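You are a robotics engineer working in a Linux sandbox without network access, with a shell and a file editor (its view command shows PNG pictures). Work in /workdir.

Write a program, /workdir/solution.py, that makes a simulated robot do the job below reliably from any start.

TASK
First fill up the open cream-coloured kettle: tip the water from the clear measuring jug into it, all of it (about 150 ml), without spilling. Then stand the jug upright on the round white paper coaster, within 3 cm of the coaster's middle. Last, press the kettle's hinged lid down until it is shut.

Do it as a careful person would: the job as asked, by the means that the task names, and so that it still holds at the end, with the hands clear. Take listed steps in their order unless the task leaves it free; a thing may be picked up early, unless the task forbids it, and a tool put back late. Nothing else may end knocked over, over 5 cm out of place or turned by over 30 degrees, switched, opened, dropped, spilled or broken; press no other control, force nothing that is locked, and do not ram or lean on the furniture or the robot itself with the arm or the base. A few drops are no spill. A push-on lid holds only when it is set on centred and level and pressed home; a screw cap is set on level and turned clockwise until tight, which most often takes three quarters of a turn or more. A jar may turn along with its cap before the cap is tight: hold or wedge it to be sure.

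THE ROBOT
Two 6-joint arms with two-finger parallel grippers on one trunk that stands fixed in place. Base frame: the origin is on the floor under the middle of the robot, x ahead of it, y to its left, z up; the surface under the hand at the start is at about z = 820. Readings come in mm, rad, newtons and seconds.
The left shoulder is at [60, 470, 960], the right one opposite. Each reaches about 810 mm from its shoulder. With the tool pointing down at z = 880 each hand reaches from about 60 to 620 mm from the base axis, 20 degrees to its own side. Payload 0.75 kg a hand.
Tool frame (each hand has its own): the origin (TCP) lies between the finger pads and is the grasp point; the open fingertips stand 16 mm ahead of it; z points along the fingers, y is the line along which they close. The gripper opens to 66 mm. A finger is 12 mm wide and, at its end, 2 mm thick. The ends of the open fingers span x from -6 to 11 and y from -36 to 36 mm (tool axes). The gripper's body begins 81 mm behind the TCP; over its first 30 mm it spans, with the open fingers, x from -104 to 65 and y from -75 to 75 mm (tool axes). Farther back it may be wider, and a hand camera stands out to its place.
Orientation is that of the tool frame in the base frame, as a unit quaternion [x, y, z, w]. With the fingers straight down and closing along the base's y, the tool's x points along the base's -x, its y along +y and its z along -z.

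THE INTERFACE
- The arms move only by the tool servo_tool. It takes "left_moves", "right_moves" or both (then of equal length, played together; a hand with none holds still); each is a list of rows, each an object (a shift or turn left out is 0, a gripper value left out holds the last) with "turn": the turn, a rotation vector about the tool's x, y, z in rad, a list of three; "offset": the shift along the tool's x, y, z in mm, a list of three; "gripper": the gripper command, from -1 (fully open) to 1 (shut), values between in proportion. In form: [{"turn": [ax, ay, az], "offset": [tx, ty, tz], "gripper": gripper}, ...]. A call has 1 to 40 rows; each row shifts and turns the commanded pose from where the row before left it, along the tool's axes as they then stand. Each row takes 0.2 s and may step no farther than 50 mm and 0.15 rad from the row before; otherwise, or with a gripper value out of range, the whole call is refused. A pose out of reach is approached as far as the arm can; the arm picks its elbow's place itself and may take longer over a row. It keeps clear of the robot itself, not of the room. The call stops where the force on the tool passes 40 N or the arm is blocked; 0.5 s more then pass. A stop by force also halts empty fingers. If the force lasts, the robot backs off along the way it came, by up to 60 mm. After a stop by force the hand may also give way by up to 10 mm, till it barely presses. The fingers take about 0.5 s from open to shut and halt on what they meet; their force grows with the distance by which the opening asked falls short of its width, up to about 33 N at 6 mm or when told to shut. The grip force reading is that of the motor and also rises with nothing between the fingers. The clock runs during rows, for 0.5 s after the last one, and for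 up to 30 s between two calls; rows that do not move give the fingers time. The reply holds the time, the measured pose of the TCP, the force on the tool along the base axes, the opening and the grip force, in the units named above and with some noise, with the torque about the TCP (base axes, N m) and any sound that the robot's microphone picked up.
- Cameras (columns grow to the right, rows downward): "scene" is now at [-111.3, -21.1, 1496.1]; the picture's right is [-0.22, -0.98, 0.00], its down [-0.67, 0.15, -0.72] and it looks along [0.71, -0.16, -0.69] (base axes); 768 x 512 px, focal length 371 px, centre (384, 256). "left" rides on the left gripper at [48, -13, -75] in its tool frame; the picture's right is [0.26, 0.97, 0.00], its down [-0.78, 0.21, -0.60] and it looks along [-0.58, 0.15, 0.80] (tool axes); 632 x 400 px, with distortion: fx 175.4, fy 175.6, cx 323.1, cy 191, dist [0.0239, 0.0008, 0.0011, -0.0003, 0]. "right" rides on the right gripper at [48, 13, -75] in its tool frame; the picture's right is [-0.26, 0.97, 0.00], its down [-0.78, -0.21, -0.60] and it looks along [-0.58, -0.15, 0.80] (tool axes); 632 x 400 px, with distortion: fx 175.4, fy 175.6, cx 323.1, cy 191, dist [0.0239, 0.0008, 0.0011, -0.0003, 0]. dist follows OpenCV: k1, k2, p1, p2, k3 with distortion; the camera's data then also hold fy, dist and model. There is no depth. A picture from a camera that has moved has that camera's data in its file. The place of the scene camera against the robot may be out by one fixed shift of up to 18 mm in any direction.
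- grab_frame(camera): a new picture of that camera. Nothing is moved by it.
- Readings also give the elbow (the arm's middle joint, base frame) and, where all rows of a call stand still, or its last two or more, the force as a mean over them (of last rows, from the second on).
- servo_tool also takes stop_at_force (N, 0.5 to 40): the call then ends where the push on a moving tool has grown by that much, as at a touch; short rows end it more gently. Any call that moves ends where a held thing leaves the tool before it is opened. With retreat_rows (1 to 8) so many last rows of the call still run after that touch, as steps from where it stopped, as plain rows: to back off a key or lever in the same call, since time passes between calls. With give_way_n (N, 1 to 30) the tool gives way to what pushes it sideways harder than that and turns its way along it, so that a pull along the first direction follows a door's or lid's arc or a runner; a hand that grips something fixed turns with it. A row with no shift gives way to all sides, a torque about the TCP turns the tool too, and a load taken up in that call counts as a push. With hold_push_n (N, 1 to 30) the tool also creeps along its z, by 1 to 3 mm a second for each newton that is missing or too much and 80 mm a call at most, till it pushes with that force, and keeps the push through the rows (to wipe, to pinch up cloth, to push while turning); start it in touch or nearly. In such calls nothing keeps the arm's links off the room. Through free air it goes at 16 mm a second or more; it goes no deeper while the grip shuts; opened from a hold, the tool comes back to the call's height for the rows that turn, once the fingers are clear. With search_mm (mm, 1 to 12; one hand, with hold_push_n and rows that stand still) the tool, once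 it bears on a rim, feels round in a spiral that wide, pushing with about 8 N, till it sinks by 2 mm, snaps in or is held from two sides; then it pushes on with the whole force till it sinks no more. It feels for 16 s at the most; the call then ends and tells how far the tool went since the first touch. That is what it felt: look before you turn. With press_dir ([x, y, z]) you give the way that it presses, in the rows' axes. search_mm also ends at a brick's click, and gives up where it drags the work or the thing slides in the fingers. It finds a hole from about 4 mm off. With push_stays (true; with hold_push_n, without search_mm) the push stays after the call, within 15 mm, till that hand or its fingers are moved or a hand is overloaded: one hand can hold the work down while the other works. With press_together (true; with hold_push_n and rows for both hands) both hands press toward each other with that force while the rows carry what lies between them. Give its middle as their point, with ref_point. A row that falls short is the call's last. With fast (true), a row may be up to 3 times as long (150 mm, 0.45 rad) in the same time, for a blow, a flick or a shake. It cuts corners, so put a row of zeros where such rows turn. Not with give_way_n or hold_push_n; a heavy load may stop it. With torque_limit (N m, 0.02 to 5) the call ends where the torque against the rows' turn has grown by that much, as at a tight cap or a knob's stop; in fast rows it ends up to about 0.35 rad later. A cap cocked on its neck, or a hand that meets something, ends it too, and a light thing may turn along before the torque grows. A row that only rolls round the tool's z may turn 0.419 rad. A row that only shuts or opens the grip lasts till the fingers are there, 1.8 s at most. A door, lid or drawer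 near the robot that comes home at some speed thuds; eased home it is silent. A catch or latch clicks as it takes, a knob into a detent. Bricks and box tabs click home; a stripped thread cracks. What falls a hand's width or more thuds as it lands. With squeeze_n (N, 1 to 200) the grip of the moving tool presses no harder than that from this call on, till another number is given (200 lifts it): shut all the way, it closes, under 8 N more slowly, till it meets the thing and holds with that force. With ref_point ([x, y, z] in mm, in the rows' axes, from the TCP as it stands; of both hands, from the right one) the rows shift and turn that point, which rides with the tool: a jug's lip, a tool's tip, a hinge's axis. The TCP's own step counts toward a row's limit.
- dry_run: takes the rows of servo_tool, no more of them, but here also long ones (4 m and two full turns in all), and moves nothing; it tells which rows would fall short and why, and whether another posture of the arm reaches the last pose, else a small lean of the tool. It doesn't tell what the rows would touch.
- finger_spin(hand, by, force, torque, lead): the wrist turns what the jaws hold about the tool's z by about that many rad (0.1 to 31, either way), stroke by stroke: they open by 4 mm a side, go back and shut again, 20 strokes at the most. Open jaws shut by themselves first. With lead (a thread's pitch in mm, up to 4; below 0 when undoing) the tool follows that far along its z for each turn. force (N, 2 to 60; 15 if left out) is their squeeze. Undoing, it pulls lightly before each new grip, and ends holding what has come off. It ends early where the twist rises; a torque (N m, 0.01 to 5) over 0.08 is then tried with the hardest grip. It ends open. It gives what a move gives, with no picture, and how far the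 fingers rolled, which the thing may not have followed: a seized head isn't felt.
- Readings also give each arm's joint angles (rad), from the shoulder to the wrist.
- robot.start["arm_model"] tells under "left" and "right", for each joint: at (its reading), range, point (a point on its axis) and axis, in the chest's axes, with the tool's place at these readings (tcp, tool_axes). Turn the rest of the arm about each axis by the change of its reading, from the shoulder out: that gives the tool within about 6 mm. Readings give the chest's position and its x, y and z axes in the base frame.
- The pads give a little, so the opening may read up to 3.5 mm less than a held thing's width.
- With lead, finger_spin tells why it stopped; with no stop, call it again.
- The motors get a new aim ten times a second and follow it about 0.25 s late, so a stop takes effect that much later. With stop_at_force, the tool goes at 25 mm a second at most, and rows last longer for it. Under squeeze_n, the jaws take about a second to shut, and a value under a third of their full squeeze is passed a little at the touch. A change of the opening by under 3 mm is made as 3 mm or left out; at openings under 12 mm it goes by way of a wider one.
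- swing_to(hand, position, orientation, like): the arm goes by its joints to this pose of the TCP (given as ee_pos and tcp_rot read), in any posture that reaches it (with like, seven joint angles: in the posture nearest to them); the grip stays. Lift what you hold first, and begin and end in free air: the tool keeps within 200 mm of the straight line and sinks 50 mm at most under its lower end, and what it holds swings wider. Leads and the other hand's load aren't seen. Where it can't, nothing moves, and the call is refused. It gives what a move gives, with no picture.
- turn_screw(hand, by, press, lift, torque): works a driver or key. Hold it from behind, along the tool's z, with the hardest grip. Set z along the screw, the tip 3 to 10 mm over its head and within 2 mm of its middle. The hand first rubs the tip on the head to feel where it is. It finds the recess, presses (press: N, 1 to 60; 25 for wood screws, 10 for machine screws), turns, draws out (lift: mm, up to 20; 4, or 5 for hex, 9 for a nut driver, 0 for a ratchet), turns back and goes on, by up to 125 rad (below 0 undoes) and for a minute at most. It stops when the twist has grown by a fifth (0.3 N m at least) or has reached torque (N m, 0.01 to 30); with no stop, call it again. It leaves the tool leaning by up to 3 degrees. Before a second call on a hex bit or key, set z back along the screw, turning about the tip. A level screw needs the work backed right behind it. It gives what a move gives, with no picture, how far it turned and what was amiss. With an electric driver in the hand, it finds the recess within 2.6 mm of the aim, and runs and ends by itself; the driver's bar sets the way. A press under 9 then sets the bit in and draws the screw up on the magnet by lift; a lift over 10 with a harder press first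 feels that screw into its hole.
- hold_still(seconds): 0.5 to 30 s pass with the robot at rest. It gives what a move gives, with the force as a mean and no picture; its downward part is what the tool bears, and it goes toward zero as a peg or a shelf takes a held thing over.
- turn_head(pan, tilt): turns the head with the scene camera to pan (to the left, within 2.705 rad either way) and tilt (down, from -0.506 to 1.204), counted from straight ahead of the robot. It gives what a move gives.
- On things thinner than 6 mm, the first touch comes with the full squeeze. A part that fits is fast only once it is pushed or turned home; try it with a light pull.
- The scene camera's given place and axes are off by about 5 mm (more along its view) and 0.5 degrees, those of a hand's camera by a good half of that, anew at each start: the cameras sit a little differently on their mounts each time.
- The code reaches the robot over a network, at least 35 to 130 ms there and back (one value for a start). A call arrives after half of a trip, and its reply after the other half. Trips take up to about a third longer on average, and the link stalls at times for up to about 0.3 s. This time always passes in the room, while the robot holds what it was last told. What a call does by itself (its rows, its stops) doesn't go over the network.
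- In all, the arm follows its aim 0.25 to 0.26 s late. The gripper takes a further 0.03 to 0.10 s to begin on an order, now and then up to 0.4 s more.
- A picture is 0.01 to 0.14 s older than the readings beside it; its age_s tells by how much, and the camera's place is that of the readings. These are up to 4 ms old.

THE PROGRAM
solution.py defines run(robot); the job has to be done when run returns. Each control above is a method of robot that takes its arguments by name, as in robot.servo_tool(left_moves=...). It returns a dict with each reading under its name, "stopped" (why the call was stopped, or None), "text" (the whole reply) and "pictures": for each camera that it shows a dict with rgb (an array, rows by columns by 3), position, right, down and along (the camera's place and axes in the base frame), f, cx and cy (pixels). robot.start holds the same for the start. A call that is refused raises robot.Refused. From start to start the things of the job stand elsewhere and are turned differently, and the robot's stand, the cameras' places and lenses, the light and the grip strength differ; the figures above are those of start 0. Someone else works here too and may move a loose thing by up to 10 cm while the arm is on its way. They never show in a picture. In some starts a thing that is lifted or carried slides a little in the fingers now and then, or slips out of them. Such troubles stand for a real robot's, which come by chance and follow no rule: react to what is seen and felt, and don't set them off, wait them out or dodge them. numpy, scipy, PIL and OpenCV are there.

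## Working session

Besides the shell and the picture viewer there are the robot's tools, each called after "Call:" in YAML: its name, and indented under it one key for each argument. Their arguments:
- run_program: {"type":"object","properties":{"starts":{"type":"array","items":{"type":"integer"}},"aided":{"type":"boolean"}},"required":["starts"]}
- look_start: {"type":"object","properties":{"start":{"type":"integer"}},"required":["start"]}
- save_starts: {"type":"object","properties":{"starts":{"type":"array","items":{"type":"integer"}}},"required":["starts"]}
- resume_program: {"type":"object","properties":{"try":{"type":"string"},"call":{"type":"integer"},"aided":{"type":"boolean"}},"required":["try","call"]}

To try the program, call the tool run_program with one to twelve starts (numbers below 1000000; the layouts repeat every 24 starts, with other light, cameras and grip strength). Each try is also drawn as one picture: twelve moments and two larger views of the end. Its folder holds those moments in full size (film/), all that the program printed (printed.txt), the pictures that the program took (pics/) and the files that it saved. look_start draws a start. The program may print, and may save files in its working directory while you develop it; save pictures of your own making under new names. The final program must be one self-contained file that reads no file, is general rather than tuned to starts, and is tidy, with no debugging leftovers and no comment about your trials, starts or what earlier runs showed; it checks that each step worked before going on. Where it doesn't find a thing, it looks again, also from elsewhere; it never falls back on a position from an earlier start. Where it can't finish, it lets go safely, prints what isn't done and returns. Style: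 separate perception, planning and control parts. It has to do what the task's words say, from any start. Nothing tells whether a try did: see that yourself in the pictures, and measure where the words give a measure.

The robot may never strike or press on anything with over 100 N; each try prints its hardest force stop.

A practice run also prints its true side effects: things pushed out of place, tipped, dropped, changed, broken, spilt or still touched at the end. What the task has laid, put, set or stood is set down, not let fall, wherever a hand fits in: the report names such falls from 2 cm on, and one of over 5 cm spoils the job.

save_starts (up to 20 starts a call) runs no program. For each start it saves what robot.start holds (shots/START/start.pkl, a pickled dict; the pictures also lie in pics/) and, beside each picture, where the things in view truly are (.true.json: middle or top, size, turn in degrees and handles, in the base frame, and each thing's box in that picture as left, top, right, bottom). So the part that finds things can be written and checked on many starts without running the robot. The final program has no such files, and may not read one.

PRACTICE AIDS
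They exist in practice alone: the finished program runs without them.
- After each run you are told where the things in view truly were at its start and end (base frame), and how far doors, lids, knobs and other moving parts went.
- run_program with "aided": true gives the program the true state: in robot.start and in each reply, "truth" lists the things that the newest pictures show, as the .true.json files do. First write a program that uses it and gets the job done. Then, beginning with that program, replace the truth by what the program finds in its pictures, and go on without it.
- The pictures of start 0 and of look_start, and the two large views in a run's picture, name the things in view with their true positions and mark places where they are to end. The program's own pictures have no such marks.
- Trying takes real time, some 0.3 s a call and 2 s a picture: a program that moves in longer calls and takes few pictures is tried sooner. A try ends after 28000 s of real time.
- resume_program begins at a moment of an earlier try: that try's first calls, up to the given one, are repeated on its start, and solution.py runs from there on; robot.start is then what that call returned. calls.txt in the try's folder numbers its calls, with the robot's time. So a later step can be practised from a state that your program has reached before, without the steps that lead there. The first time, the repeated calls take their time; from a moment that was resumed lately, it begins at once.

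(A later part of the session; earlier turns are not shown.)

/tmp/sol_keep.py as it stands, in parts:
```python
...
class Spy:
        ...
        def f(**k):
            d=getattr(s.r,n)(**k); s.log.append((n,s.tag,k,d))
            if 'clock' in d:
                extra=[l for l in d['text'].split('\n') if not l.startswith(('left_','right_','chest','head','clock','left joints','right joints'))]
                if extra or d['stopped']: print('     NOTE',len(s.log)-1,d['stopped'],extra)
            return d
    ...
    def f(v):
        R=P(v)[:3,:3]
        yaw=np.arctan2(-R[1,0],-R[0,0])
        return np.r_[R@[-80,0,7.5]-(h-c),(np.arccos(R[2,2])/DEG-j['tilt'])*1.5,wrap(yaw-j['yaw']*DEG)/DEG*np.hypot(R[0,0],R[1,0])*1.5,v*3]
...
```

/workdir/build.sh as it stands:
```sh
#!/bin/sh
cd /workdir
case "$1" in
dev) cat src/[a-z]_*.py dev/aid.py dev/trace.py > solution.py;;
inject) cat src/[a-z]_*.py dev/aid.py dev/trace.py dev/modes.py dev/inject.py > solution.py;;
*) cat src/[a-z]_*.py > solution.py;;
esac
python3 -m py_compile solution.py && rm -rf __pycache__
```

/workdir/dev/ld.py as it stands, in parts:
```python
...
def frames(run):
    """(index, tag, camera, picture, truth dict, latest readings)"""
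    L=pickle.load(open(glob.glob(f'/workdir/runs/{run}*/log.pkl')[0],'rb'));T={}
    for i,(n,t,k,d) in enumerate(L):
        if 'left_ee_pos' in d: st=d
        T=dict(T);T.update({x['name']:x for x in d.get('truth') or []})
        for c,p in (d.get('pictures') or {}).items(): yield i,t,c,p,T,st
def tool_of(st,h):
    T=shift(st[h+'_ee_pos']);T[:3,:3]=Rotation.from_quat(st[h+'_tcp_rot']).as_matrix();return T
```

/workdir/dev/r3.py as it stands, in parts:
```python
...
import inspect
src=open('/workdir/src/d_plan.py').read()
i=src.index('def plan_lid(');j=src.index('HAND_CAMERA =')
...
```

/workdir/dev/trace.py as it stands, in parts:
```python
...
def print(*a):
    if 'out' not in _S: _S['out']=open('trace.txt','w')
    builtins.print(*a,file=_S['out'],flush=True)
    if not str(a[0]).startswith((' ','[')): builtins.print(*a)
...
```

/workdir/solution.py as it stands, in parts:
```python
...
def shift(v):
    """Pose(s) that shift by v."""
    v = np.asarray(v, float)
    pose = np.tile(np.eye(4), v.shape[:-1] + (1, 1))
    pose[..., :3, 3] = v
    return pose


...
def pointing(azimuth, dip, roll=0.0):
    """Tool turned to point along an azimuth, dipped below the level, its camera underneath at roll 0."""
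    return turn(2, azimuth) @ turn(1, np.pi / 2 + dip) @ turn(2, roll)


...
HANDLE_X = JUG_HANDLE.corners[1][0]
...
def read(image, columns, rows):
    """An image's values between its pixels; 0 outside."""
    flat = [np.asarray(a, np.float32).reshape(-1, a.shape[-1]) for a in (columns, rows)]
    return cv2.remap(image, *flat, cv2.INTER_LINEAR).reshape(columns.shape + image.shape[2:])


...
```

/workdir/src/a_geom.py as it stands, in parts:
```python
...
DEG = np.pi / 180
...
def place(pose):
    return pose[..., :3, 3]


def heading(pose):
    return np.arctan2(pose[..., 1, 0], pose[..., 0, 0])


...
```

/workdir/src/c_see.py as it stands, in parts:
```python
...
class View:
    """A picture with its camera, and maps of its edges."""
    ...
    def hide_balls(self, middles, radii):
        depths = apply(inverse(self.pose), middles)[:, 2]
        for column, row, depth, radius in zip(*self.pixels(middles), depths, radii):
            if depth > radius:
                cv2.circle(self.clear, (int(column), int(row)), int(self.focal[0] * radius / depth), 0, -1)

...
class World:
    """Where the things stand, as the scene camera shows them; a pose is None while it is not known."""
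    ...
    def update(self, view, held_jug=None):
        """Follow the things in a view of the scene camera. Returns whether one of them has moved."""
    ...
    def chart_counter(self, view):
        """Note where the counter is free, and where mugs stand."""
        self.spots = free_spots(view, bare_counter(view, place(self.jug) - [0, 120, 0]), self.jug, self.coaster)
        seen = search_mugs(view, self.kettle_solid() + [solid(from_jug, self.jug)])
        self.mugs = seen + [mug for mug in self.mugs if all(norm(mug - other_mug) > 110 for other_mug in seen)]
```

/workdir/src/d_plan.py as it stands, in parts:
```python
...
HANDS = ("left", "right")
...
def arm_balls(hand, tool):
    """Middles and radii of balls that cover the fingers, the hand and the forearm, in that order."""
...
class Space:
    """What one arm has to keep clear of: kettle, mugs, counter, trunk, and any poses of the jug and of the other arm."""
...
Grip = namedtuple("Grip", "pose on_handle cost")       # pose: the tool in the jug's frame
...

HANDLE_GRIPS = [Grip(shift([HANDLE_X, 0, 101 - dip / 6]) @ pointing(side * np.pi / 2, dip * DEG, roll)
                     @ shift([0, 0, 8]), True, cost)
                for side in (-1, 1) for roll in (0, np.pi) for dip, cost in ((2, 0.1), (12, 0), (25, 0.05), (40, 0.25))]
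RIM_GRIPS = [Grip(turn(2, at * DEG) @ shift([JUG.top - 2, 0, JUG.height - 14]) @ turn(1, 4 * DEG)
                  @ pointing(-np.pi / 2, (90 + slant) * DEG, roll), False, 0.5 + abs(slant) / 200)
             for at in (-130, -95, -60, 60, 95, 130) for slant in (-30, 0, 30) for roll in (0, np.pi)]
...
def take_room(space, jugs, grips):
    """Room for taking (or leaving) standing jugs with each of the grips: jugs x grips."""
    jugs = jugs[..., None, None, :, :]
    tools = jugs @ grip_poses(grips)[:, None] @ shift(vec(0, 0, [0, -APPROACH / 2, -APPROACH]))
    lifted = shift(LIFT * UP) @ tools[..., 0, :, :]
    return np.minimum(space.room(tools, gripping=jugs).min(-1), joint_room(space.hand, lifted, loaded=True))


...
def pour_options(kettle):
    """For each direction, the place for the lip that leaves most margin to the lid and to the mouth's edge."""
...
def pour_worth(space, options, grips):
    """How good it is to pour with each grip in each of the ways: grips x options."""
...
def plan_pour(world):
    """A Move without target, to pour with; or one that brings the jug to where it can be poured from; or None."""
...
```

Call:
run_program:
  starts: [2400,2402,2420,2410,2418,2416,2411,2408]
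  aided: true

```text
start 2400: the program ran to its end; ended at 248 s after 136 calls; force stops 0; side effects: none; picture: runs/020_start2400/film.png
truly, at the start (base frame, mm): measuring jug middle [370.0, 144.0, 892.0], turned -90.0 degrees; kettle middle [475.0, -147.0, 918.0], turned 11.0 degrees; right coaster top [661.0, 212.0, 820.0], turned -172.0 degrees; kettle lid middle [496.0, -143.0, 1076.0], turned to 81.8 degrees (shut 0.0, open 82.0); make-up mirror arm middle [532.0, 632.0, 1380.0], turned to 60.0 degrees (shut 0.0, open 60.0); cleaning cloth middle [447.0, 348.0, 823.0], its own corners [[337.0, 463.0, 823.0], [331.0, 245.0, 823.0], [551.0, 238.0, 823.0], [557.0, 456.0, 823.0]], 100% lying open; mirror cloth middle [447.0, 608.0, 823.0], its own corners [[337.0, 723.0, 823.0], [330.0, 506.0, 823.0], [550.0, 498.0, 823.0], [557.0, 715.0, 823.0]], 100% lying open; mug middle [630.0, 440.0, 867.0], turned -20.0 degrees
truly, at the end (base frame, mm): measuring jug middle [652.0, 212.0, 893.0], turned 141.0 degrees; kettle middle [475.0, -147.0, 918.0], turned 11.0 degrees; kettle lid middle [447.0, -152.0, 1019.0], turned to -0.0 degrees (shut 0.0, open 82.0); make-up mirror arm middle [532.0, 632.0, 1380.0], turned to 60.0 degrees (shut 0.0, open 60.0); cleaning cloth middle [447.0, 348.0, 823.0], its own corners [[337.0, 463.0, 823.0], [331.0, 245.0, 823.0], [551.0, 238.0, 823.0], [557.0, 456.0, 823.0]], 100% lying open; mirror cloth middle [447.0, 608.0, 823.0], its own corners [[337.0, 723.0, 823.0], [330.0, 506.0, 823.0], [550.0, 498.0, 823.0], [557.0, 715.0, 823.0]], 100% lying open; mug middle [630.0, 440.0, 867.0], turned -20.0 degrees; make-up mirror middle [583.0, 602.0, 1480.0], turned to -0.0 degrees (shut 0.0, open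 35.0)
truly, parts that move: kettle lid turns from 0 (shut) to 82 (open) degrees: 81.8 at the start, -0 to 81.8 on the way, -0 at the end; make-up mirror arm turns from 0 (shut) to 60 (open) degrees: 60 at the start, 60 to 60 on the way, 60 at the end; top linen drawer slides from 0 (shut) to 360 (open) mm: 0 at the start, 0 to 0 on the way, 0 at the end; make-up mirror turns from 0 (shut) to 35 (open) degrees: -0 at the start, -0 to -0 on the way, -0 at the end; small spray bottle trigger turns from 0 (shut) to 20 (open) degrees: -0 at the start, -0 to -0 on the way, -0 at the end; kettle switch turns from 0 (shut) to 14 (open) degrees: 0 at the start, 0 to 0 on the way, 0 at the end
INJECT ('jug', 60, 70, 15)
Trouble: the jug or the kettle is out of sight
Done: fill the kettle
Done: stand the jug on the coaster
Done: shut the lid
Done: see that the jug is still on the coaster

start 2402: the program ran to its end; ended at 161 s after 80 calls; force stops 1, the hardest at 40 N; side effects: none; picture: runs/020_start2402/film.png
truly, at the start (base frame, mm): measuring jug middle [270.0, 165.0, 892.0], turned -90.0 degrees; kettle middle [377.0, -82.0, 918.0], turned 19.0 degrees; right coaster top [479.0, 226.0, 820.0], turned 112.0 degrees; kettle lid middle [397.0, -74.0, 1076.0], turned to 81.8 degrees (shut 0.0, open 82.0); cleaning cloth middle [347.0, 398.0, 823.0], its own corners [[237.0, 513.0, 823.0], [231.0, 295.0, 823.0], [451.0, 288.0, 823.0], [457.0, 506.0, 823.0]], 100% lying open; mug middle [530.0, 490.0, 867.0], turned -20.0 degrees; mirror cloth middle [347.0, 658.0, 823.0], its own corners [[237.0, 773.0, 823.0], [230.0, 556.0, 823.0], [450.0, 548.0, 823.0], [457.0, 765.0, 823.0]], 100% lying open; spent reed middle [650.0, -452.0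, 917.0], turned -90.0 degrees
truly, at the end (base frame, mm): measuring jug middle [466.0, 227.0, 893.0], turned 180.0 degrees; kettle middle [377.0, -82.0, 918.0], turned 19.0 degrees; kettle lid middle [350.0, -90.0, 1019.0], turned to -0.0 degrees (shut 0.0, open 82.0); cleaning cloth middle [347.0, 398.0, 823.0], its own corners [[237.0, 513.0, 823.0], [231.0, 295.0, 823.0], [451.0, 288.0, 823.0], [457.0, 506.0, 823.0]], 100% lying open; mug middle [530.0, 490.0, 867.0], turned -20.0 degrees; mirror cloth middle [347.0, 658.0, 823.0], its own corners [[237.0, 773.0, 823.0], [230.0, 556.0, 823.0], [450.0, 548.0, 823.0], [457.0, 765.0, 823.0]], 100% lying open; spent reed middle [650.0, -452.0, 917.0], turned -90.0 degrees
truly, parts that move: kettle lid turns from 0 (shut) to 82 (open) degrees: 81.8 at the start, -0 to 81.8 on the way, -0 at the end; kettle switch turns from 0 (shut) to 14 (open) degrees: 0 at the start, 0 to 0 on the way, 0 at the end; hair dryer switch slides from 0 (shut) to 16 (open) mm: -0 at the start, -0 to -0 on the way, -0 at the end; top linen drawer slides from 0 (shut) to 360 (open) mm: 0 at the start, 0 to 0 on the way, 0 at the end; small spray bottle trigger turns from 0 (shut) to 20 (open) degrees: -0 at the start, -0 to -0 on the way, -0 at the end
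INJECT ('jug', 90, -20, -20)
Trouble: the jug or the kettle is out of sight
Trouble: stopped in row 2 (left hand): the force on the tool passed its limit at 40 N (the readings are from after the stop); the commanded pose is now the measured one
Done: fill the kettle
Done: stand the jug on the coaster
Done: shut the lid
Done: see that the jug is still on the coaster

start 2420: the program ran to its end; ended at 229 s after 129 calls; force stops 0; side effects: none; picture: runs/020_start2420/film.png
truly, at the start (base frame, mm): measuring jug middle [369.0, 184.0, 892.0], turned -90.0 degrees; kettle middle [386.0, -123.0, 918.0], turned -15.0 degrees; right coaster top [602.0, 335.0, 820.0], turned -54.0 degrees; kettle lid middle [408.0, -128.0, 1076.0], turned to 81.8 degrees (shut 0.0, open 82.0); make-up mirror arm middle [432.0, 682.0, 1380.0], turned to 60.0 degrees (shut 0.0, open 60.0); cleaning cloth middle [347.0, 398.0, 823.0], its own corners [[237.0, 513.0, 823.0], [231.0, 295.0, 823.0], [451.0, 288.0, 823.0], [457.0, 506.0, 823.0]], 100% lying open; mug middle [530.0, 490.0, 867.0], turned -20.0 degrees; mirror cloth middle [347.0, 658.0, 823.0], its own corners [[237.0, 773.0, 823.0], [230.0, 556.0, 823.0], [450.0, 548.0, 823.0], [457.0, 765.0, 823.0]], 100% lying open; kettle switch middle [385.0, -223.0, 842.0], turned to 0.0 degrees (shut 0.0, open 14.0); spent reed middle [650.0, -452.0, 917.0], turned -90.0 degrees
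truly, at the end (base frame, mm): measuring jug middle [590.0, 326.0, 893.0], turned -131.0 degrees; kettle middle [386.0, -123.0, 918.0], turned -15.0 degrees; right coaster top [604.0, 332.0, 820.0], turned -52.0 degrees; kettle lid middle [359.0, -115.0, 1019.0], turned to -0.0 degrees (shut 0.0, open 82.0); cleaning cloth middle [347.0, 398.0, 823.0], its own corners [[237.0, 513.0, 823.0], [231.0, 295.0, 823.0], [451.0, 288.0, 823.0], [457.0, 506.0, 823.0]], 100% lying open; make-up mirror arm middle [432.0, 682.0, 1380.0], turned to 60.0 degrees (shut 0.0, open 60.0); mug middle [530.0, 490.0, 867.0], turned -20.0 degrees; mirror cloth middle [347.0, 658.0, 823.0], its own corners [[237.0, 773.0, 823.0], [230.0, 556.0, 823.0], [450.0, 548.0, 823.0], [457.0, 765.0, 823.0]], 100% lying open; kettle switch middle [385.0, -223.0, 842.0], turned to 0.0 degrees (shut 0.0, open 14.0); spent reed middle [650.0, -452.0, 917.0], turned -90.0 degrees
truly, parts that move: kettle lid turns from 0 (shut) to 82 (open) degrees: 81.8 at the start, -0 to 81.8 on the way, -0 at the end; make-up mirror arm turns from 0 (shut) to 60 (open) degrees: 60 at the start, 60 to 60 on the way, 60 at the end; kettle switch turns from 0 (shut) to 14 (open) degrees: 0 at the start, 0 to 0 on the way, 0 at the end; top linen drawer slides from 0 (shut) to 360 (open) mm: 0 at the start, 0 to 0 on the way, 0 at the end; small spray bottle trigger turns from 0 (shut) to 20 (open) degrees: -0 at the start, -0 to -0 on the way, -0 at the end; hair dryer switch slides from 0 (shut) to 16 (open) mm: -0 at the start, -0 to -0 on the way, -0 at the end
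INJECT ('pourstop', 3)
Trouble: stopped: pretend
Done: fill the kettle
Done: stand the jug on the coaster
Done: shut the lid
Done: see that the jug is still on the coaster

start 2410: the program ran to its end; ended at 220 s after 132 calls; force stops 0; side effects: none; picture: runs/020_start2410/film.png
truly, at the start (base frame, mm): measuring jug middle [407.0, 104.0, 892.0], turned -90.0 degrees; kettle middle [493.0, -148.0, 918.0], turned 0.0 degrees; right coaster top [562.0, 176.0, 820.0], turned 109.0 degrees; kettle lid middle [515.0, -147.0, 1076.0], turned to 81.8 degrees (shut 0.0, open 82.0); make-up mirror arm middle [532.0, 632.0, 1380.0], turned to 60.0 degrees (shut 0.0, open 60.0); cleaning cloth middle [447.0, 348.0, 823.0], its own corners [[337.0, 463.0, 823.0], [331.0, 245.0, 823.0], [551.0, 238.0, 823.0], [557.0, 456.0, 823.0]], 100% lying open; mirror cloth middle [447.0, 608.0, 823.0], its own corners [[337.0, 723.0, 823.0], [330.0, 506.0, 823.0], [550.0, 498.0, 823.0], [557.0, 715.0, 823.0]], 100% lying open; mug middle [630.0, 440.0, 867.0], turned -20.0 degrees; kettle switch middle [518.0, -244.0, 842.0], turned to 0.0 degrees (shut 0.0, open 14.0); make-up mirror middle [583.0, 602.0, 1480.0], turned to -0.0 degrees (shut 0.0, open 35.0)
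truly, at the end (base frame, mm): measuring jug middle [553.0, 162.0, 893.0], turned -88.0 degrees; kettle middle [493.0, -148.0, 918.0], turned 0.0 degrees; right coaster top [562.0, 176.0, 820.0], turned 109.0 degrees; kettle lid middle [465.0, -147.0, 1019.0], turned to -0.0 degrees (shut 0.0, open 82.0); make-up mirror arm middle [532.0, 632.0, 1380.0], turned to 60.0 degrees (shut 0.0, open 60.0); cleaning cloth middle [447.0, 348.0, 823.0], its own corners [[337.0, 463.0, 823.0], [331.0, 245.0, 823.0], [551.0, 238.0, 823.0], [557.0, 456.0, 823.0]], 100% lying open; mirror cloth middle [447.0, 608.0, 823.0], its own corners [[337.0, 723.0, 823.0], [330.0, 506.0, 823.0], [550.0, 498.0, 823.0], [557.0, 715.0, 823.0]], 100% lying open; mug middle [630.0, 440.0, 867.0], turned -20.0 degrees; kettle switch middle [518.0, -244.0, 842.0], turned to 0.0 degrees (shut 0.0, open 14.0); make-up mirror middle [583.0, 602.0, 1480.0], turned to -0.0 degrees (shut 0.0, open 35.0)
truly, parts that move: kettle lid turns from 0 (shut) to 82 (open) degrees: 81.8 at the start, -0 to 81.8 on the way, -0 at the end; make-up mirror arm turns from 0 (shut) to 60 (open) degrees: 60 at the start, 60 to 60 on the way, 60 at the end; kettle switch turns from 0 (shut) to 14 (open) degrees: 0 at the start, 0 to 0 on the way, 0 at the end; make-up mirror turns from 0 (shut) to 35 (open) degrees: -0 at the start, -0 to -0 on the way, -0 at the end; top linen drawer slides from 0 (shut) to 360 (open) mm: 0 at the start, 0 to 0 on the way, 0 at the end; small spray bottle trigger turns from 0 (shut) to 20 (open) degrees: -0 at the start, -0 to -0 on the way, -0 at the end
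INJECT ('pourstop', 4)
Trouble: stopped: pretend
Done: fill the kettle
Done: stand the jug on the coaster
Done: shut the lid
Done: see that the jug is still on the coaster

start 2418: the program ran to its end; ended at 291 s after 163 calls; force stops 0; side effects: none; picture: runs/020_start2418/film.png
truly, at the start (base frame, mm): measuring jug middle [422.0, 127.0, 892.0], turned -90.0 degrees; kettle middle [358.0, -115.0, 918.0], turned -61.0 degrees; right coaster top [570.0, 162.0, 820.0], turned -18.0 degrees; kettle lid middle [369.0, -133.0, 1076.0], turned to 81.8 degrees (shut 0.0, open 82.0); cleaning cloth middle [397.0, 348.0, 823.0], its own corners [[287.0, 463.0, 823.0], [281.0, 245.0, 823.0], [501.0, 238.0, 823.0], [507.0, 456.0, 823.0]], 100% lying open; mirror cloth middle [397.0, 608.0, 823.0], its own corners [[287.0, 723.0, 823.0], [280.0, 506.0, 823.0], [500.0, 498.0, 823.0], [507.0, 715.0, 823.0]], 100% lying open; mug middle [580.0, 440.0, 867.0], turned -20.0 degrees; kettle switch middle [285.0, -182.0, 842.0], turned to 0.0 degrees (shut 0.0, open 14.0)
truly, at the end (base frame, mm): measuring jug middle [565.0, 172.0, 893.0], turned 129.0 degrees; kettle middle [358.0, -115.0, 918.0], turned -61.0 degrees; right coaster top [570.0, 162.0, 820.0], turned -18.0 degrees; kettle lid middle [345.0, -90.0, 1019.0], turned to -0.0 degrees (shut 0.0, open 82.0); cleaning cloth middle [397.0, 348.0, 823.0], its own corners [[287.0, 463.0, 823.0], [281.0, 245.0, 823.0], [501.0, 238.0, 823.0], [507.0, 456.0, 823.0]], 100% lying open; mirror cloth middle [397.0, 608.0, 823.0], its own corners [[287.0, 723.0, 823.0], [280.0, 506.0, 823.0], [500.0, 498.0, 823.0], [507.0, 715.0, 823.0]], 100% lying open; mug middle [580.0, 440.0,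 867.0], turned -20.0 degrees; kettle switch middle [285.0, -183.0, 842.0], turned to 0.0 degrees (shut 0.0, open 14.0)
truly, parts that move: kettle lid turns from 0 (shut) to 82 (open) degrees: 81.8 at the start, -0 to 81.8 on the way, -0 at the end; kettle switch turns from 0 (shut) to 14 (open) degrees: 0 at the start, 0 to 0 on the way, 0 at the end; top linen drawer slides from 0 (shut) to 360 (open) mm: 0 at the start, 0 to 0 on the way, 0 at the end; make-up mirror arm turns from 0 (shut) to 60 (open) degrees: 60 at the start, 60 to 60 on the way, 60 at the end; make-up mirror turns from 0 (shut) to 35 (open) degrees: -0 at the start, -0 to -0 on the way, -0 at the end; small spray bottle trigger turns from 0 (shut) to 20 (open) degrees: -0 at the start, -0 to -0 on the way, -0 at the end; hair dryer switch slides from 0 (shut) to 16 (open) mm: -0 at the start, -0 to -0 on the way, -0 at the end
INJECT ('nopour',)
Done: fill the kettle
Done: stand the jug on the coaster
Done: shut the lid
Done: see that the jug is still on the coaster

start 2416: the program ran to its end; ended at 202 s after 109 calls; force stops 0; side effects: none; picture: runs/020_start2416/film.png
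truly, at the start (base frame, mm): measuring jug middle [300.0, 146.0, 892.0], turned -90.0 degrees; kettle middle [416.0, -77.0, 918.0], turned 97.0 degrees; right coaster top [624.0, 272.0, 820.0], turned 76.0 degrees; kettle lid middle [413.0, -55.0, 1076.0], turned to 81.8 degrees (shut 0.0, open 82.0); make-up mirror arm middle [432.0, 682.0, 1380.0], turned to 60.0 degrees (shut 0.0, open 60.0); cleaning cloth middle [347.0, 398.0, 823.0], its own corners [[237.0, 513.0, 823.0], [231.0, 295.0, 823.0], [451.0, 288.0, 823.0], [457.0, 506.0, 823.0]], 100% lying open; mug middle [530.0, 490.0, 867.0], turned -20.0 degrees; mirror cloth middle [347.0, 658.0, 823.0], its own corners [[237.0, 773.0, 823.0], [230.0, 556.0, 823.0], [450.0, 548.0, 823.0], [457.0, 765.0, 823.0]], 100% lying open; make-up mirror middle [483.0, 652.0, 1480.0], turned to -0.0 degrees (shut 0.0, open 35.0); spent reed middle [650.0, -452.0, 917.0], turned -90.0 degrees
truly, at the end (base frame, mm): measuring jug middle [618.0, 268.0, 893.0], turned -142.0 degrees; kettle middle [416.0, -77.0, 918.0], turned 97.0 degrees; kettle lid middle [419.0, -105.0, 1019.0], turned to -0.0 degrees (shut 0.0, open 82.0); make-up mirror arm middle [432.0, 682.0, 1380.0], turned to 60.0 degrees (shut 0.0, open 60.0); cleaning cloth middle [347.0, 398.0, 823.0], its own corners [[237.0, 513.0, 823.0], [231.0, 295.0, 823.0], [451.0, 288.0, 823.0], [457.0, 506.0, 823.0]], 100% lying open; mug middle [530.0, 490.0, 867.0], turned -20.0 degrees; mirror cloth middle [347.0, 658.0, 823.0], its own corners [[237.0, 773.0, 823.0], [230.0, 556.0, 823.0], [450.0, 548.0, 823.0], [457.0, 765.0, 823.0]], 100% lying open; make-up mirror middle [483.0, 652.0, 1480.0], turned to -0.0 degrees (shut 0.0, open 35.0); spent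 reed middle [650.0, -452.0, 917.0], turned -90.0 degrees
truly, parts that move: kettle lid turns from 0 (shut) to 82 (open) degrees: 81.8 at the start, -0 to 81.8 on the way, -0 at the end; make-up mirror arm turns from 0 (shut) to 60 (open) degrees: 60 at the start, 60 to 60 on the way, 60 at the end; make-up mirror turns from 0 (shut) to 35 (open) degrees: -0 at the start, -0 to -0 on the way, -0 at the end; kettle switch turns from 0 (shut) to 14 (open) degrees: 0 at the start, 0 to 0 on the way, 0 at the end; top linen drawer slides from 0 (shut) to 360 (open) mm: 0 at the start, 0 to 0 on the way, 0 at the end; small spray bottle trigger turns from 0 (shut) to 20 (open) degrees: -0 at the start, -0 to -0 on the way, -0 at the end; hair dryer switch slides from 0 (shut) to 16 (open) mm: -0 at the start, -0 to -0 on the way, -0 at the end
INJECT ('jug', -40, -80, 10)
Done: fill the kettle
Done: stand the jug on the coaster
Done: shut the lid
Done: see that the jug is still on the coaster

start 2411: the program ran to its end; ended at 294 s after 163 calls; force stops 0; side effects: none; picture: runs/020_start2411/film.png
truly, at the start (base frame, mm): measuring jug middle [285.0, 65.0, 892.0], turned -90.0 degrees; kettle middle [306.0, -190.0, 918.0], turned -5.0 degrees; right coaster top [555.0, 167.0, 820.0], turned 98.0 degrees; kettle lid middle [328.0, -191.0, 1076.0], turned to 81.8 degrees (shut 0.0, open 82.0); mirror cloth middle [347.0, 558.0, 823.0], its own corners [[237.0, 673.0, 823.0], [230.0, 456.0, 823.0], [450.0, 448.0, 823.0], [457.0, 665.0, 823.0]], 100% lying open; kettle switch middle [322.0, -288.0, 842.0], turned to 0.0 degrees (shut 0.0, open 14.0); mug middle [530.0, 390.0, 867.0], turned -20.0 degrees; cleaning cloth middle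 [347.0, 298.0, 823.0], its own corners [[237.0, 413.0, 823.0], [231.0, 195.0, 823.0], [451.0, 188.0, 823.0], [457.0, 406.0, 823.0]], 100% lying open; spent reed middle [650.0, -552.0, 917.0], turned -90.0 degrees; hair dryer middle [636.0, -355.0, 857.0], turned -90.0 degrees
truly, at the end (base frame, mm): measuring jug middle [538.0, 166.0, 893.0], turned -170.0 degrees; kettle middle [306.0, -190.0, 918.0], turned -5.0 degrees; right coaster top [555.0, 167.0, 820.0], turned 98.0 degrees; kettle lid middle [278.0, -187.0, 1019.0], turned to -0.0 degrees (shut 0.0, open 82.0); mirror cloth middle [347.0, 558.0, 823.0], its own corners [[237.0, 673.0, 823.0], [230.0, 456.0, 823.0], [450.0, 448.0, 823.0], [457.0, 665.0, 823.0]], 100% lying open; kettle switch middle [322.0, -288.0, 842.0], turned to 0.0 degrees (shut 0.0, open 14.0); mug middle [530.0, 390.0, 867.0], turned -20.0 degrees; cleaning cloth middle [347.0, 298.0, 823.0], its own corners [[237.0, 413.0, 823.0], [231.0, 195.0, 823.0], [451.0, 188.0, 823.0], [457.0, 406.0, 823.0]], 100% lying open; spent reed middle [650.0, -552.0, 917.0], turned -90.0 degrees; hair dryer middle [636.0, -355.0, 857.0], turned -90.0 degrees
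truly, parts that move: kettle lid turns from 0 (shut) to 82 (open) degrees: 81.8 at the start, -0 to 81.8 on the way, -0 at the end; kettle switch turns from 0 (shut) to 14 (open) degrees: 0 at the start, 0 to 0 on the way, 0 at the end; top linen drawer slides from 0 (shut) to 360 (open) mm: 0 at the start, 0 to 0 on the way, 0 at the end; make-up mirror arm turns from 0 (shut) to 60 (open) degrees: 60 at the start, 60 to 60 on the way, 60 at the end; make-up mirror turns from 0 (shut) to 35 (open) degrees: -0 at the start, -0 to -0 on the way, -0 at the end; small spray bottle trigger turns from 0 (shut) to 20 (open) degrees: -0 at the start, -0 to -0 on the way, -0 at the end
INJECT ('none',)
Done: fill the kettle
Done: stand the jug on the coaster
Done: shut the lid
Done: see that the jug is still on the coaster

start 2408: the program ran to its end; ended at 213 s after 113 calls; force stops 0; side effects: none; picture: runs/020_start2408/film.png
truly, at the start (base frame, mm): measuring jug middle [329.0, 121.0, 892.0], turned -90.0 degrees; kettle middle [447.0, -123.0, 918.0], turned -105.0 degrees; right coaster top [542.0, 169.0, 820.0], turned -179.0 degrees; kettle lid middle [441.0, -144.0, 1076.0], turned to 81.8 degrees (shut 0.0, open 82.0); cleaning cloth middle [397.0, 348.0, 823.0], its own corners [[287.0, 463.0, 823.0], [281.0, 245.0, 823.0], [501.0, 238.0, 823.0], [507.0, 456.0, 823.0]], 100% lying open; mirror cloth middle [397.0, 608.0, 823.0], its own corners [[287.0, 723.0, 823.0], [280.0, 506.0, 823.0], [500.0, 498.0, 823.0], [507.0, 715.0, 823.0]], 100% lying open; mug middle [580.0, 440.0, 867.0], turned -20.0 degrees
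truly, at the end (base frame, mm): measuring jug middle [544.0, 179.0, 893.0], turned 91.0 degrees; kettle middle [447.0, -123.0, 918.0], turned -105.0 degrees; right coaster top [542.0, 169.0, 820.0], turned -179.0 degrees; kettle lid middle [455.0, -96.0, 1019.0], turned to -0.0 degrees (shut 0.0, open 82.0); cleaning cloth middle [397.0, 348.0, 823.0], its own corners [[287.0, 463.0, 823.0], [281.0, 245.0, 823.0], [501.0, 238.0, 823.0], [507.0, 456.0, 823.0]], 100% lying open; mirror cloth middle [397.0, 608.0, 823.0], its own corners [[287.0, 723.0, 823.0], [280.0, 506.0, 823.0], [500.0, 498.0, 823.0], [507.0, 715.0, 823.0]], 100% lying open; mug middle [580.0, 440.0, 867.0], turned -20.0 degrees
truly, parts that move: kettle lid turns from 0 (shut) to 82 (open) degrees: 81.8 at the start, -0 to 81.8 on the way, -0 at the end; kettle switch turns from 0 (shut) to 14 (open) degrees: 0 at the start, 0 to 0 on the way, 0 at the end; top linen drawer slides from 0 (shut) to 360 (open) mm: 0 at the start, 0 to 0 on the way, 0 at the end; small spray bottle trigger turns from 0 (shut) to 20 (open) degrees: -0 at the start, -0 to -0 on the way, -0 at the end; hair dryer switch slides from 0 (shut) to 16 (open) mm: -0 at the start, -0 to -0 on the way, -0 at the end; make-up mirror arm turns from 0 (shut) to 60 (open) degrees: 60 at the start, 60 to 60 on the way, 60 at the end; make-up mirror turns from 0 (shut) to 35 (open) degrees: -0 at the start, -0 to -0 on the way, -0 at the end
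INJECT ('none',)
Done: fill the kettle
Done: stand the jug on the coaster
Done: shut the lid
Done: see that the jug is still on the coaster
```

```bash
cd /workdir && for s in 2411 2420 2400; do echo == $s; grep -E "^\[.*(take|put|pour |fill|stand|shut)|Trouble|TRUE lip" runs/020_start$s/trace.txt | cut -c1-130; done; for s in 2402 2410 2418 2416 2408; do echo == $s;  grep -E "^\[.*(pour )|TRUE lip" runs/020_start$s/trace.txt | cut -c1-130 | awk 'NR==1||NR%2==0'; done
```

```text
== 2411
[0 t0.0] fill_kettle 
[4 t9.4] take left g[6]
[15 t22.2] put_aside 
[15 t22.2] put [279.0, 90.0, 90.0]
[28 t47.6] fill_kettle 
[32 t56.1] take left g[1]
[43 t69.4] put [288.0, 87.0, -30.0]
[55 t95.8] fill_kettle 
[59 t105.0] take right g[9]
[72 t118.9] pour (-170.0, [15.0, 5.0, 239.0], 31.0)
        TRUE lip [18.0, 19.0, 392.0] believed [3.0, 8.0, 396.0] tip 34.0 33.0
        TRUE lip [19.0, 10.0, 389.0] believed [13.0, 7.0, 391.0] tip 34.0 35.0
        TRUE lip [17.0, 3.0, 277.0] believed [12.0, 12.0, 273.0] tip 42.0 44.0
        TRUE lip [16.0, 6.0, 276.0] believed [15.0, 6.0, 277.0] tip 42.0 43.0
        TRUE lip [17.0, 10.0, 251.0] believed [15.0, 8.0, 249.0] tip 56.0 57.0
        TRUE lip [16.0, 10.0, 251.0] believed [17.0, 6.0, 252.0] tip 56.0 56.0
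        TRUE lip [15.0, 9.0, 249.0] believed [13.0, 5.0, 246.0] tip 67.0 68.0
        TRUE lip [15.0, 9.0, 249.0] believed [15.0, 5.0, 250.0] tip 67.0 67.0
        TRUE lip [15.0, 1.0, 242.0] believed [13.0, 7.0, 244.0] tip 77.0 76.0
        TRUE lip [15.0, 0.0, 242.0] believed [14.0, 6.0, 244.0] tip 77.0 77.0
        TRUE lip [19.0, 3.0, 241.0] believed [17.0, 2.0, 239.0] tip 90.0 91.0
        TRUE lip [18.0, 3.0, 242.0] believed [16.0, 3.0, 242.0] tip 90.0 90.0
        TRUE lip [13.0, 7.0, 243.0] believed [13.0, 2.0, 245.0] tip 103.0 102.0
        TRUE lip [13.0, 13.0, 253.0] believed [14.0, 5.0, 272.0] tip 46.0 45.0
[105 t178.6] stand_jug_on_coaster 
[106 t178.6] put_aside 
[106 t178.6] put [290.0, 86.0, -30.0]
[118 t206.4] stand_jug_on_coaster 
[122 t212.7] take left g[1]
[132 t233.7] put [545.0, 180.0, 10.0]
[145 t258.2] stand_jug_on_coaster 
[146 t258.2] shut_lid 
[162 t293.0] stand_jug_on_coaster 
== 2420
[0 t0.0] fill_kettle 
[4 t7.9] take left g[1]
[18 t25.7] pour (-160.0, [15.0, 5.0, 239.0], 29.0)
        TRUE lip [-5.0, -63.0, 383.0] believed [1.0, -71.0, 378.0] tip 37.0 38.0
        TRUE lip [-3.0, -66.0, 380.0] believed [-3.0, -69.0, 381.0] tip 37.0 38.0
        TRUE lip [8.0, 7.0, 272.0] believed [11.0, -1.0, 273.0] tip 44.0 44.0
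        TRUE lip [8.0, 7.0, 271.0] believed [9.0, 0.0, 275.0] tip 44.0 43.0
        TRUE lip [19.0, 10.0, 247.0] believed [18.0, 7.0, 248.0] tip 58.0 57.0
        TRUE lip [19.0, 10.0, 247.0] believed [18.0, 5.0, 250.0] tip 58.0 58.0
        TRUE lip [17.0, 8.0, 241.0] believed [14.0, 6.0, 243.0] tip 68.0 67.0
        TRUE lip [16.0, 12.0, 241.0] believed [14.0, 9.0, 243.0] tip 68.0 68.0
        TRUE lip [16.0, 9.0, 239.0] believed [15.0, 3.0, 240.0] tip 78.0 77.0
Trouble: stopped: pretend
        TRUE lip [12.0, 6.0, 272.0] believed [12.0, 1.0, 278.0] tip 46.0 45.0
[42 t72.7] fill_kettle 
[43 t72.7] pour (-160.0, [15.0, 5.0, 239.0], 29.0)
        TRUE lip [13.0, 8.0, 275.0] believed [14.0, 1.0, 283.0] tip 47.0 45.0
        TRUE lip [12.0, 5.0, 277.0] believed [12.0, 8.0, 279.0] tip 47.0 46.0
        TRUE lip [10.0, 5.0, 271.0] believed [11.0, 10.0, 270.0] tip 46.0 45.0
        TRUE lip [10.0, 8.0, 269.0] believed [9.0, 8.0, 271.0] tip 46.0 45.0
        TRUE lip [21.0, 2.0, 248.0] believed [19.0, 4.0, 248.0] tip 58.0 57.0
        TRUE lip [19.0, 7.0, 248.0] believed [20.0, 5.0, 248.0] tip 58.0 57.0
        TRUE lip [13.0, 8.0, 246.0] believed [15.0, 5.0, 245.0] tip 68.0 68.0
        TRUE lip [12.0, 12.0, 245.0] believed [16.0, 5.0, 245.0] tip 68.0 68.0
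        TRUE lip [10.0, 12.0, 241.0] believed [15.0, 2.0, 240.0] tip 78.0 77.0
        TRUE lip [10.0, 12.0, 241.0] believed [14.0, 5.0, 241.0] tip 78.0 77.0
        TRUE lip [10.0, 17.0, 242.0] believed [15.0, 5.0, 240.0] tip 91.0 90.0
        TRUE lip [10.0, 17.0, 242.0] believed [15.0, 8.0, 243.0] tip 91.0 90.0
        TRUE lip [6.0, 20.0, 241.0] believed [14.0, 7.0, 243.0] tip 104.0 103.0
        TRUE lip [6.0, 4.0, 260.0] believed [12.0, 4.0, 274.0] tip 47.0 45.0
[76 t129.3] stand_jug_on_coaster 
[77 t129.3] put [624.0, 352.0, 50.0]
[87 t153.7] stand_jug_on_coaster 
[91 t159.6] take left g[1]
[104 t177.6] put [624.0, 352.0, 50.0]
[115 t199.0] stand_jug_on_coaster 
[116 t199.0] shut_lid 
[128 t228.3] stand_jug_on_coaster 
== 2400
[0 t0.0] fill_kettle 
Trouble: the jug or the kettle is out of sight
[4 t14.0] fill_kettle 
[8 t21.7] take left g[1]
[18 t34.5] put [360.0, 186.0, 0.0]
[30 t59.4] fill_kettle 
[34 t68.0] take right g[9]
[45 t80.0] pour (160.0, [15.0, -5.0, 239.0], 29.0)
        TRUE lip [31.0, -66.0, 334.0] believed [24.0, -57.0, 339.0] tip 36.0 37.0
        TRUE lip [30.0, -70.0, 333.0] believed [30.0, -67.0, 334.0] tip 36.0 37.0
        TRUE lip [13.0, -9.0, 272.0] believed [14.0, -4.0, 271.0] tip 44.0 45.0
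        TRUE lip [11.0, -14.0, 271.0] believed [13.0, -8.0, 272.0] tip 44.0 45.0
        TRUE lip [17.0, -6.0, 248.0] believed [18.0, -8.0, 245.0] tip 56.0 58.0
        TRUE lip [17.0, -6.0, 248.0] believed [18.0, -7.0, 247.0] tip 56.0 58.0
        TRUE lip [12.0, -3.0, 246.0] believed [14.0, -7.0, 244.0] tip 66.0 69.0
        TRUE lip [12.0, -4.0, 246.0] believed [8.0, -3.0, 244.0] tip 66.0 68.0
        TRUE lip [15.0, -9.0, 242.0] believed [14.0, -4.0, 240.0] tip 76.0 77.0
        TRUE lip [18.0, -3.0, 242.0] believed [14.0, -3.0, 241.0] tip 76.0 76.0
        TRUE lip [16.0, -8.0, 242.0] believed [15.0, -5.0, 242.0] tip 90.0 89.0
        TRUE lip [16.0, -8.0, 242.0] believed [15.0, -6.0, 243.0] tip 90.0 89.0
        TRUE lip [12.0, -8.0, 239.0] believed [15.0, -6.0, 240.0] tip 104.0 103.0
        TRUE lip [17.0, -4.0, 264.0] believed [15.0, -4.0, 270.0] tip 47.0 46.0
[78 t140.1] stand_jug_on_coaster 
[79 t140.1] put_aside 
[79 t140.1] put [362.0, 144.0, -45.0]
[94 t177.3] stand_jug_on_coaster 
[98 t183.8] take left g[9]
[110 t196.5] put [648.0, 223.0, -40.0]
[122 t219.2] stand_jug_on_coaster 
[123 t219.2] shut_lid 
[135 t246.9] stand_jug_on_coaster 
== 2402
[20 t37.3] pour (150.0, [20.0, -5.0, 252.0], 26.0)
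        TRUE lip [2.0, -32.0, 382.0] believed [4.0, -18.0, 383.0] tip 38.0 39.0
        TRUE lip [10.0, -19.0, 272.0] believed [13.0, -11.0, 276.0] tip 44.0 44.0
        TRUE lip [22.0, -7.0, 247.0] believed [18.0, -12.0, 251.0] tip 57.0 57.0
        TRUE lip [22.0, -2.0, 250.0] believed [16.0, -11.0, 255.0] tip 69.0 67.0
        TRUE lip [21.0, -5.0, 251.0] believed [19.0, -4.0, 254.0] tip 79.0 77.0
        TRUE lip [18.0, -6.0, 256.0] believed [20.0, -1.0, 258.0] tip 91.0 89.0
        TRUE lip [22.0, -0.0, 256.0] believed [22.0, -6.0, 260.0] tip 104.0 103.0
== 2410
[16 t21.6] pour (-110.0, [25.0, 10.0, 267.0], 17.0)
        TRUE lip [87.0, -55.0, 346.0] believed [74.0, -59.0, 344.0] tip 33.0 34.0
        TRUE lip [33.0, 8.0, 276.0] believed [24.0, 8.0, 270.0] tip 40.0 45.0
        TRUE lip [38.0, 9.0, 270.0] believed [25.0, 11.0, 263.0] tip 53.0 57.0
        TRUE lip [32.0, 8.0, 274.0] believed [24.0, 9.0, 267.0] tip 64.0 68.0
        TRUE lip [29.0, 10.0, 272.0] believed [24.0, 10.0, 267.0] tip 74.0 78.0
        TRUE lip [40.0, 15.0, 266.0] believed [24.0, 10.0, 268.0] tip 89.0 90.0
[45 t70.1] pour (-110.0, [25.0, 10.0, 267.0], 17.0)
        TRUE lip [31.0, 18.0, 274.0] believed [29.0, 14.0, 277.0] tip 44.0 44.0
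        TRUE lip [34.0, 12.0, 265.0] believed [28.0, 10.0, 266.0] tip 45.0 45.0
        TRUE lip [28.0, 14.0, 267.0] believed [26.0, 10.0, 265.0] tip 57.0 57.0
        TRUE lip [28.0, 13.0, 269.0] believed [24.0, 9.0, 271.0] tip 67.0 67.0
        TRUE lip [31.0, 13.0, 266.0] believed [23.0, 7.0, 267.0] tip 78.0 77.0
        TRUE lip [32.0, 18.0, 266.0] believed [25.0, 11.0, 268.0] tip 91.0 89.0
        TRUE lip [27.0, 10.0, 254.0] believed [27.0, 10.0, 266.0] tip 49.0 46.0
== 2418
[72 t117.1] pour (-120.0, [25.0, 10.0, 267.0], 19.0)
        TRUE lip [53.0, -7.0, 369.0] believed [55.0, -19.0, 374.0] tip 36.0 36.0
        TRUE lip [26.0, 11.0, 258.0] believed [21.0, 12.0, 269.0] tip 46.0 45.0
        TRUE lip [34.0, 6.0, 253.0] believed [20.0, 14.0, 263.0] tip 59.0 57.0
        TRUE lip [35.0, 6.0, 264.0] believed [24.0, 7.0, 270.0] tip 69.0 67.0
        TRUE lip [29.0, 8.0, 268.0] believed [20.0, 13.0, 267.0] tip 78.0 78.0
        TRUE lip [31.0, 6.0, 270.0] believed [22.0, 8.0, 271.0] tip 90.0 89.0
        TRUE lip [31.0, 8.0, 268.0] believed [33.0, 11.0, 268.0] tip 104.0 104.0
== 2416
[20 t31.1] pour (160.0, [15.0, -5.0, 239.0], 29.0)
        TRUE lip [-9.0, -82.0, 347.0] believed [-6.0, -76.0, 334.0] tip 41.0 42.0
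        TRUE lip [18.0, -6.0, 262.0] believed [16.0, -5.0, 270.0] tip 46.0 45.0
        TRUE lip [17.0, -9.0, 244.0] believed [16.0, -6.0, 250.0] tip 58.0 57.0
        TRUE lip [14.0, -7.0, 243.0] believed [14.0, -3.0, 246.0] tip 68.0 68.0
        TRUE lip [15.0, -4.0, 237.0] believed [12.0, -3.0, 242.0] tip 78.0 77.0
        TRUE lip [24.0, -2.0, 238.0] believed [18.0, -5.0, 239.0] tip 91.0 91.0
        TRUE lip [19.0, -11.0, 235.0] believed [15.0, -5.0, 237.0] tip 103.0 103.0
== 2408
[51 t87.4] pour (160.0, [15.0, -5.0, 239.0], 29.0)
        TRUE lip [32.0, 24.0, 361.0] believed [34.0, 28.0, 362.0] tip 44.0 42.0
        TRUE lip [13.0, 1.0, 260.0] believed [9.0, -5.0, 271.0] tip 45.0 44.0
        TRUE lip [21.0, -0.0, 242.0] believed [18.0, -5.0, 246.0] tip 56.0 57.0
        TRUE lip [15.0, -0.0, 243.0] believed [13.0, -7.0, 245.0] tip 67.0 68.0
        TRUE lip [12.0, -4.0, 239.0] believed [14.0, -2.0, 240.0] tip 76.0 77.0
        TRUE lip [16.0, 2.0, 237.0] believed [11.0, -18.0, 239.0] tip 90.0 90.0
        TRUE lip [15.0, -4.0, 239.0] believed [14.0, -9.0, 239.0] tip 103.0 104.0
```

```bash
cd /workdir/dev && sed -n 1,45p ../runs/020_start2411/trace.txt | cut -c1-150; cat > r4.py <<'EOF'
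from ld import *
def gi(g): return [i for i,x in enumerate(HANDLE_GRIPS+RIM_GRIPS) if x is g][0]
def ds(J): return (place(J)[:2].round().tolist(),round(heading(J)/DEG))
i,t,c,p,T,st=[f for f in frames('020_start2411') if f[2]=='scene'][1]
v=View(p)
for h in HANDS:
    b,r=arm_balls(h,tool_of(st,h));v.hide_balls(b,r+10)
w=World();w.update(v);w.chart_counter(v)
for hand in HANDS:
    S=Space(hand,w);o=pour_options(w.kettle)
    pw=pour_worth(S,o,HANDLE_GRIPS)
    print(hand,'pour',pw.max(1).round(2));print('   take',take_room(S,w.jug,HANDLE_GRIPS).round(2))
_f=first_that_holds
def first_that_holds(*a):
    r=_f(*a);print('fth',round(r[0],2));return r
m=plan_pour(w);print(m.hand,gi(m.grip),m.target is not None and ds(m.target))
EOF
OMP_NUM_THREADS=1 python3 r4.py
```

```text
[0 t0.0] fill_kettle 
INJECT ('none',)
    1 world K [269.0, -178.0, 175.0] J [279.0, 90.0, 91.0] C [544.0, 180.0, 0.0] CHANGED TRUE [275.0, -187.0, 175.0] [285.0, 76.0, 90.0] [555.0, 167.0
      lid_raised 0.66
[1 t0.0] fetch_jug 
[1 t0.0] reach_for_jug 
[1 t0.0] travel ('left', [229.0, -4.0, 1001.0], [0.91, 0.02, -0.42])
      2 follow left err [1.4, 1.3, 1.2, -0.3, -0.1, 0.4] lag [-1.0, -1.0, 1.0] F [1.0, -2.0, 5.0] w 29.9
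    3 world K [269.0, -178.0, 175.0] J [279.0, 90.0, 91.0] C [544.0, 180.0, 0.0]  TRUE [275.0, -187.0, 175.0] [285.0, 76.0, 90.0] [555.0, 167.0]
      4 locate jug x1 q0.47 [8.9, -12.5, 0.3, -1.1, 0.3, 0.2]
[4 t9.4] take left g[6]
[4 t9.4] steer_in 
      5 follow left err [-0.2, 1.9, -2.9, 1.0, -0.3, -0.2] lag [-1.0, -3.0, 4.0] F [0.0, 11.0, 4.0] w 29.9
      6 locate jug x1 q0.41 [-0.0, 1.8, 0.8, -0.7, 0.1, -0.0]
      7 follow left err [-3.5, -1.9, 1.3, -0.1, 0.3, -0.2] lag [2.0, -2.0, 19.0] F [-1.0, -16.0, -3.0] w 29.9
      8 locate jug x1 q0.41 [-2.2, -0.7, 0.4, 0.1, -0.3, 0.4]
      9 follow left err [-0.6, 1.4, -0.4, -0.1, -0.2, -0.2] lag [3.0, -3.0, 3.0] F [-4.0, 15.0, 4.0] w 29.9
      10 locate jug x1 q0.39 [2.5, 1.0, 3.3, -0.0, -0.8, 0.8]
      11 play left z 909.9 lag [3.0, -2.0, 3.0] F [-4.0, 12.0, 4.0] w 6.8
      12 locate jug x1 q0.33 [1.4, 1.2, -0.9, 0.6, -0.6, -0.5]
        grip [-94.0, -3.0, 90.8] w 6.8
        TRUE jug-belief [5.6, -13.8, 0.5, -0.4, 0.6, 1.3] z 0.5 tilt 0.0
      13 follow left err [1.2, -0.5, -7.3, -0.3, 0.5, 0.8] lag [1.0, -2.0, 31.0] F [1.0, -12.0, -10.0] w 6.6
      14 locate jug x1 q0.30 [2.2, 2.9, -0.8, -0.9, -1.0, 2.5]
        grip [-96.7, -0.5, 91.6] w 6.6
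        TRUE jug-belief [9.8, -21.9, -4.0, -3.9, -0.9, -1.0] z 25.8 tilt 5.0
    15 world K [269.0, -178.0, 175.0] J None C [544.0, 180.0, 0.0]  TRUE [275.0, -187.0, 175.0] [288.0, 76.0, 93.0] [555.0, 167.0]
[15 t22.2] put_aside 
[15 t22.2] put [279.0, 90.0, 90.0]
[15 t22.2] carry 
      16 follow left err [-1.9, 3.6, -1.8, -0.4, 0.1, 0.5] lag [2.0, -3.0, 10.0] F [-3.0, 19.0, -2.0] w 6.6
      17 locate jug x1 q0.37 [-2.3, -0.8, -0.1, 0.6, -1.2, -0.7]
        grip [-95.9, -2.8, 91.6] w 6.6
        TRUE jug-belief [9.5, -20.7, -5.6, -4.8, -0.6, -0.6] z 47.8 tilt 5.0
    18 world K [269.0, -178.0, 175.0] J None C [545.0, 181.0, 0.0]  TRUE [275.0, -187.0, 175.0] [284.0, 78.0, 89.0] [555.0, 167.0]
      18 locate jug x1 q0.46 [-1.2, -1.0, -2.3, -1.4, -0.8, -0.7]
        TRUE jug-belief [9.7, -18.0, -3.3, -3.4, 0.2, 0.1] z 47.8 tilt 5.0
      19 follow left err [-0.7, 0.0, 0.2, 0.1, -0.5, -0.3] lag [3.0, -4.0, 8.0] F [-2.0, 13.0, -1.0] w 6.6
      20 locate jug x1 q0.45 [0.2, 0.2, -0.1, -0.3, 0.0, 0.2]
        TRUE jug-belief [11.2, -17.9, -3.2, -3.1, -1.7, 0.5] z 29.0 tilt 4.0
[20 t29.4] touch_down 
      21 follow left err [1.0, -2.6, 2.6, -0.4, 0.7, 0.3] lag [2.0, -1.0, 5.0] F [-1.0, -3.0, 3.0] w 6.6
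      22 play left z 918.4 lag [1.0, -1.0, 1.0] F [-1.0, -5.0, 5.0] w 6.5
      23 play left z 915.0 lag [0.0, -0.0, -1.0] F [-1.0, -3.0, 6.0] w 6.5
      24 play left z 910.2 lag [0.0, -0.0, -3.0] F [-2.0, 0.0, 9.0] w 6.5
left pour [   0.61    0.61    0.67  -11.75    0.23  -10.23    0.67  -11.75  -16.68
  -24.06  -38.22  -60.14 -162.2  -164.07 -168.13 -155.74]
   take [ 0.43  0.68  0.73  0.7  -0.76  0.02  0.73  0.7  -3.25 -3.06 -2.62 -1.9
 -3.25 -3.06 -2.62 -1.9 ]
right pour [  0.43   0.43   0.18  -0.74 -16.91 -12.44  -0.28  -0.02   1.     1.
   1.     1.     0.95   0.84   0.68   0.61]
   take [ 0.43  0.68  0.73  0.7  -0.76  0.02  0.73  0.7  -3.46 -3.41 -3.59 -2.02
 -3.46 -3.41 -3.59 -2.02]
left 6 False
```

```bash
cd /workdir && python3 - <<'EOF'
def sub(p,a,b):
    s=open(p).read(); assert s.count(a)==1,(p,a,s.count(a)); open(p,'w').write(s.replace(a,b))
sub('src/d_plan.py',"""HANDLE_GRIPS = [Grip(shift([HANDLE_X, 0, 101 - dip / 6]) @ pointing(side * np.pi / 2, dip * DEG, roll)
                     @ shift([0, 0, 8]), True, cost)
""","""# The handle is taken from its side; with the hand rolled over, its camera shows less of the jug.
HANDLE_GRIPS = [Grip(shift([HANDLE_X, 0, 101 - dip / 6]) @ pointing(side * np.pi / 2, dip * DEG, roll)
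                     @ shift([0, 0, 8]), True, cost + roll / 20)
""")
EOF
./build.sh && python3 - <<'EOF'
import ast,re
s=open('/workdir/solution.py').read();t=ast.parse(s)
names=set()
for n in ast.walk(t):
    if isinstance(n,(ast.FunctionDef,ast.ClassDef)): names.add(n.name)
for n in t.body:
    if isinstance(n,ast.Assign):
        for x in ast.walk(n.targets[0]):
            if isinstance(x,ast.Name): names.add(x.id)
    if isinstance(n,(ast.Import,ast.ImportFrom)):
        names|={a.asname or a.name for a in n.names}
print('used once:',[n for n in names if len(re.findall(r'\b'+n+r'\b',s))<2])
import collections
top=[n.name for n in t.body if isinstance(n,(ast.FunctionDef,ast.ClassDef))]
print('dups',[k for k,v in collections.Counter(top).items() if v>1])
print(len(s.splitlines()),'lines; longest',max(map(len,s.splitlines())), sum(len(l)>125 for l in s.splitlines()))
print(re.findall(r'open\(|pickle|truth|start \d|trial',s))
EOF
python3 -m pyflakes solution.py 2>&1 | head
```

```text
used once: ['lean', 'run']
dups []
1823 lines; longest 132 11
['trial', 'trial', 'trial', 'open(', 'open(']
python3.13: No module named pyflakes
```

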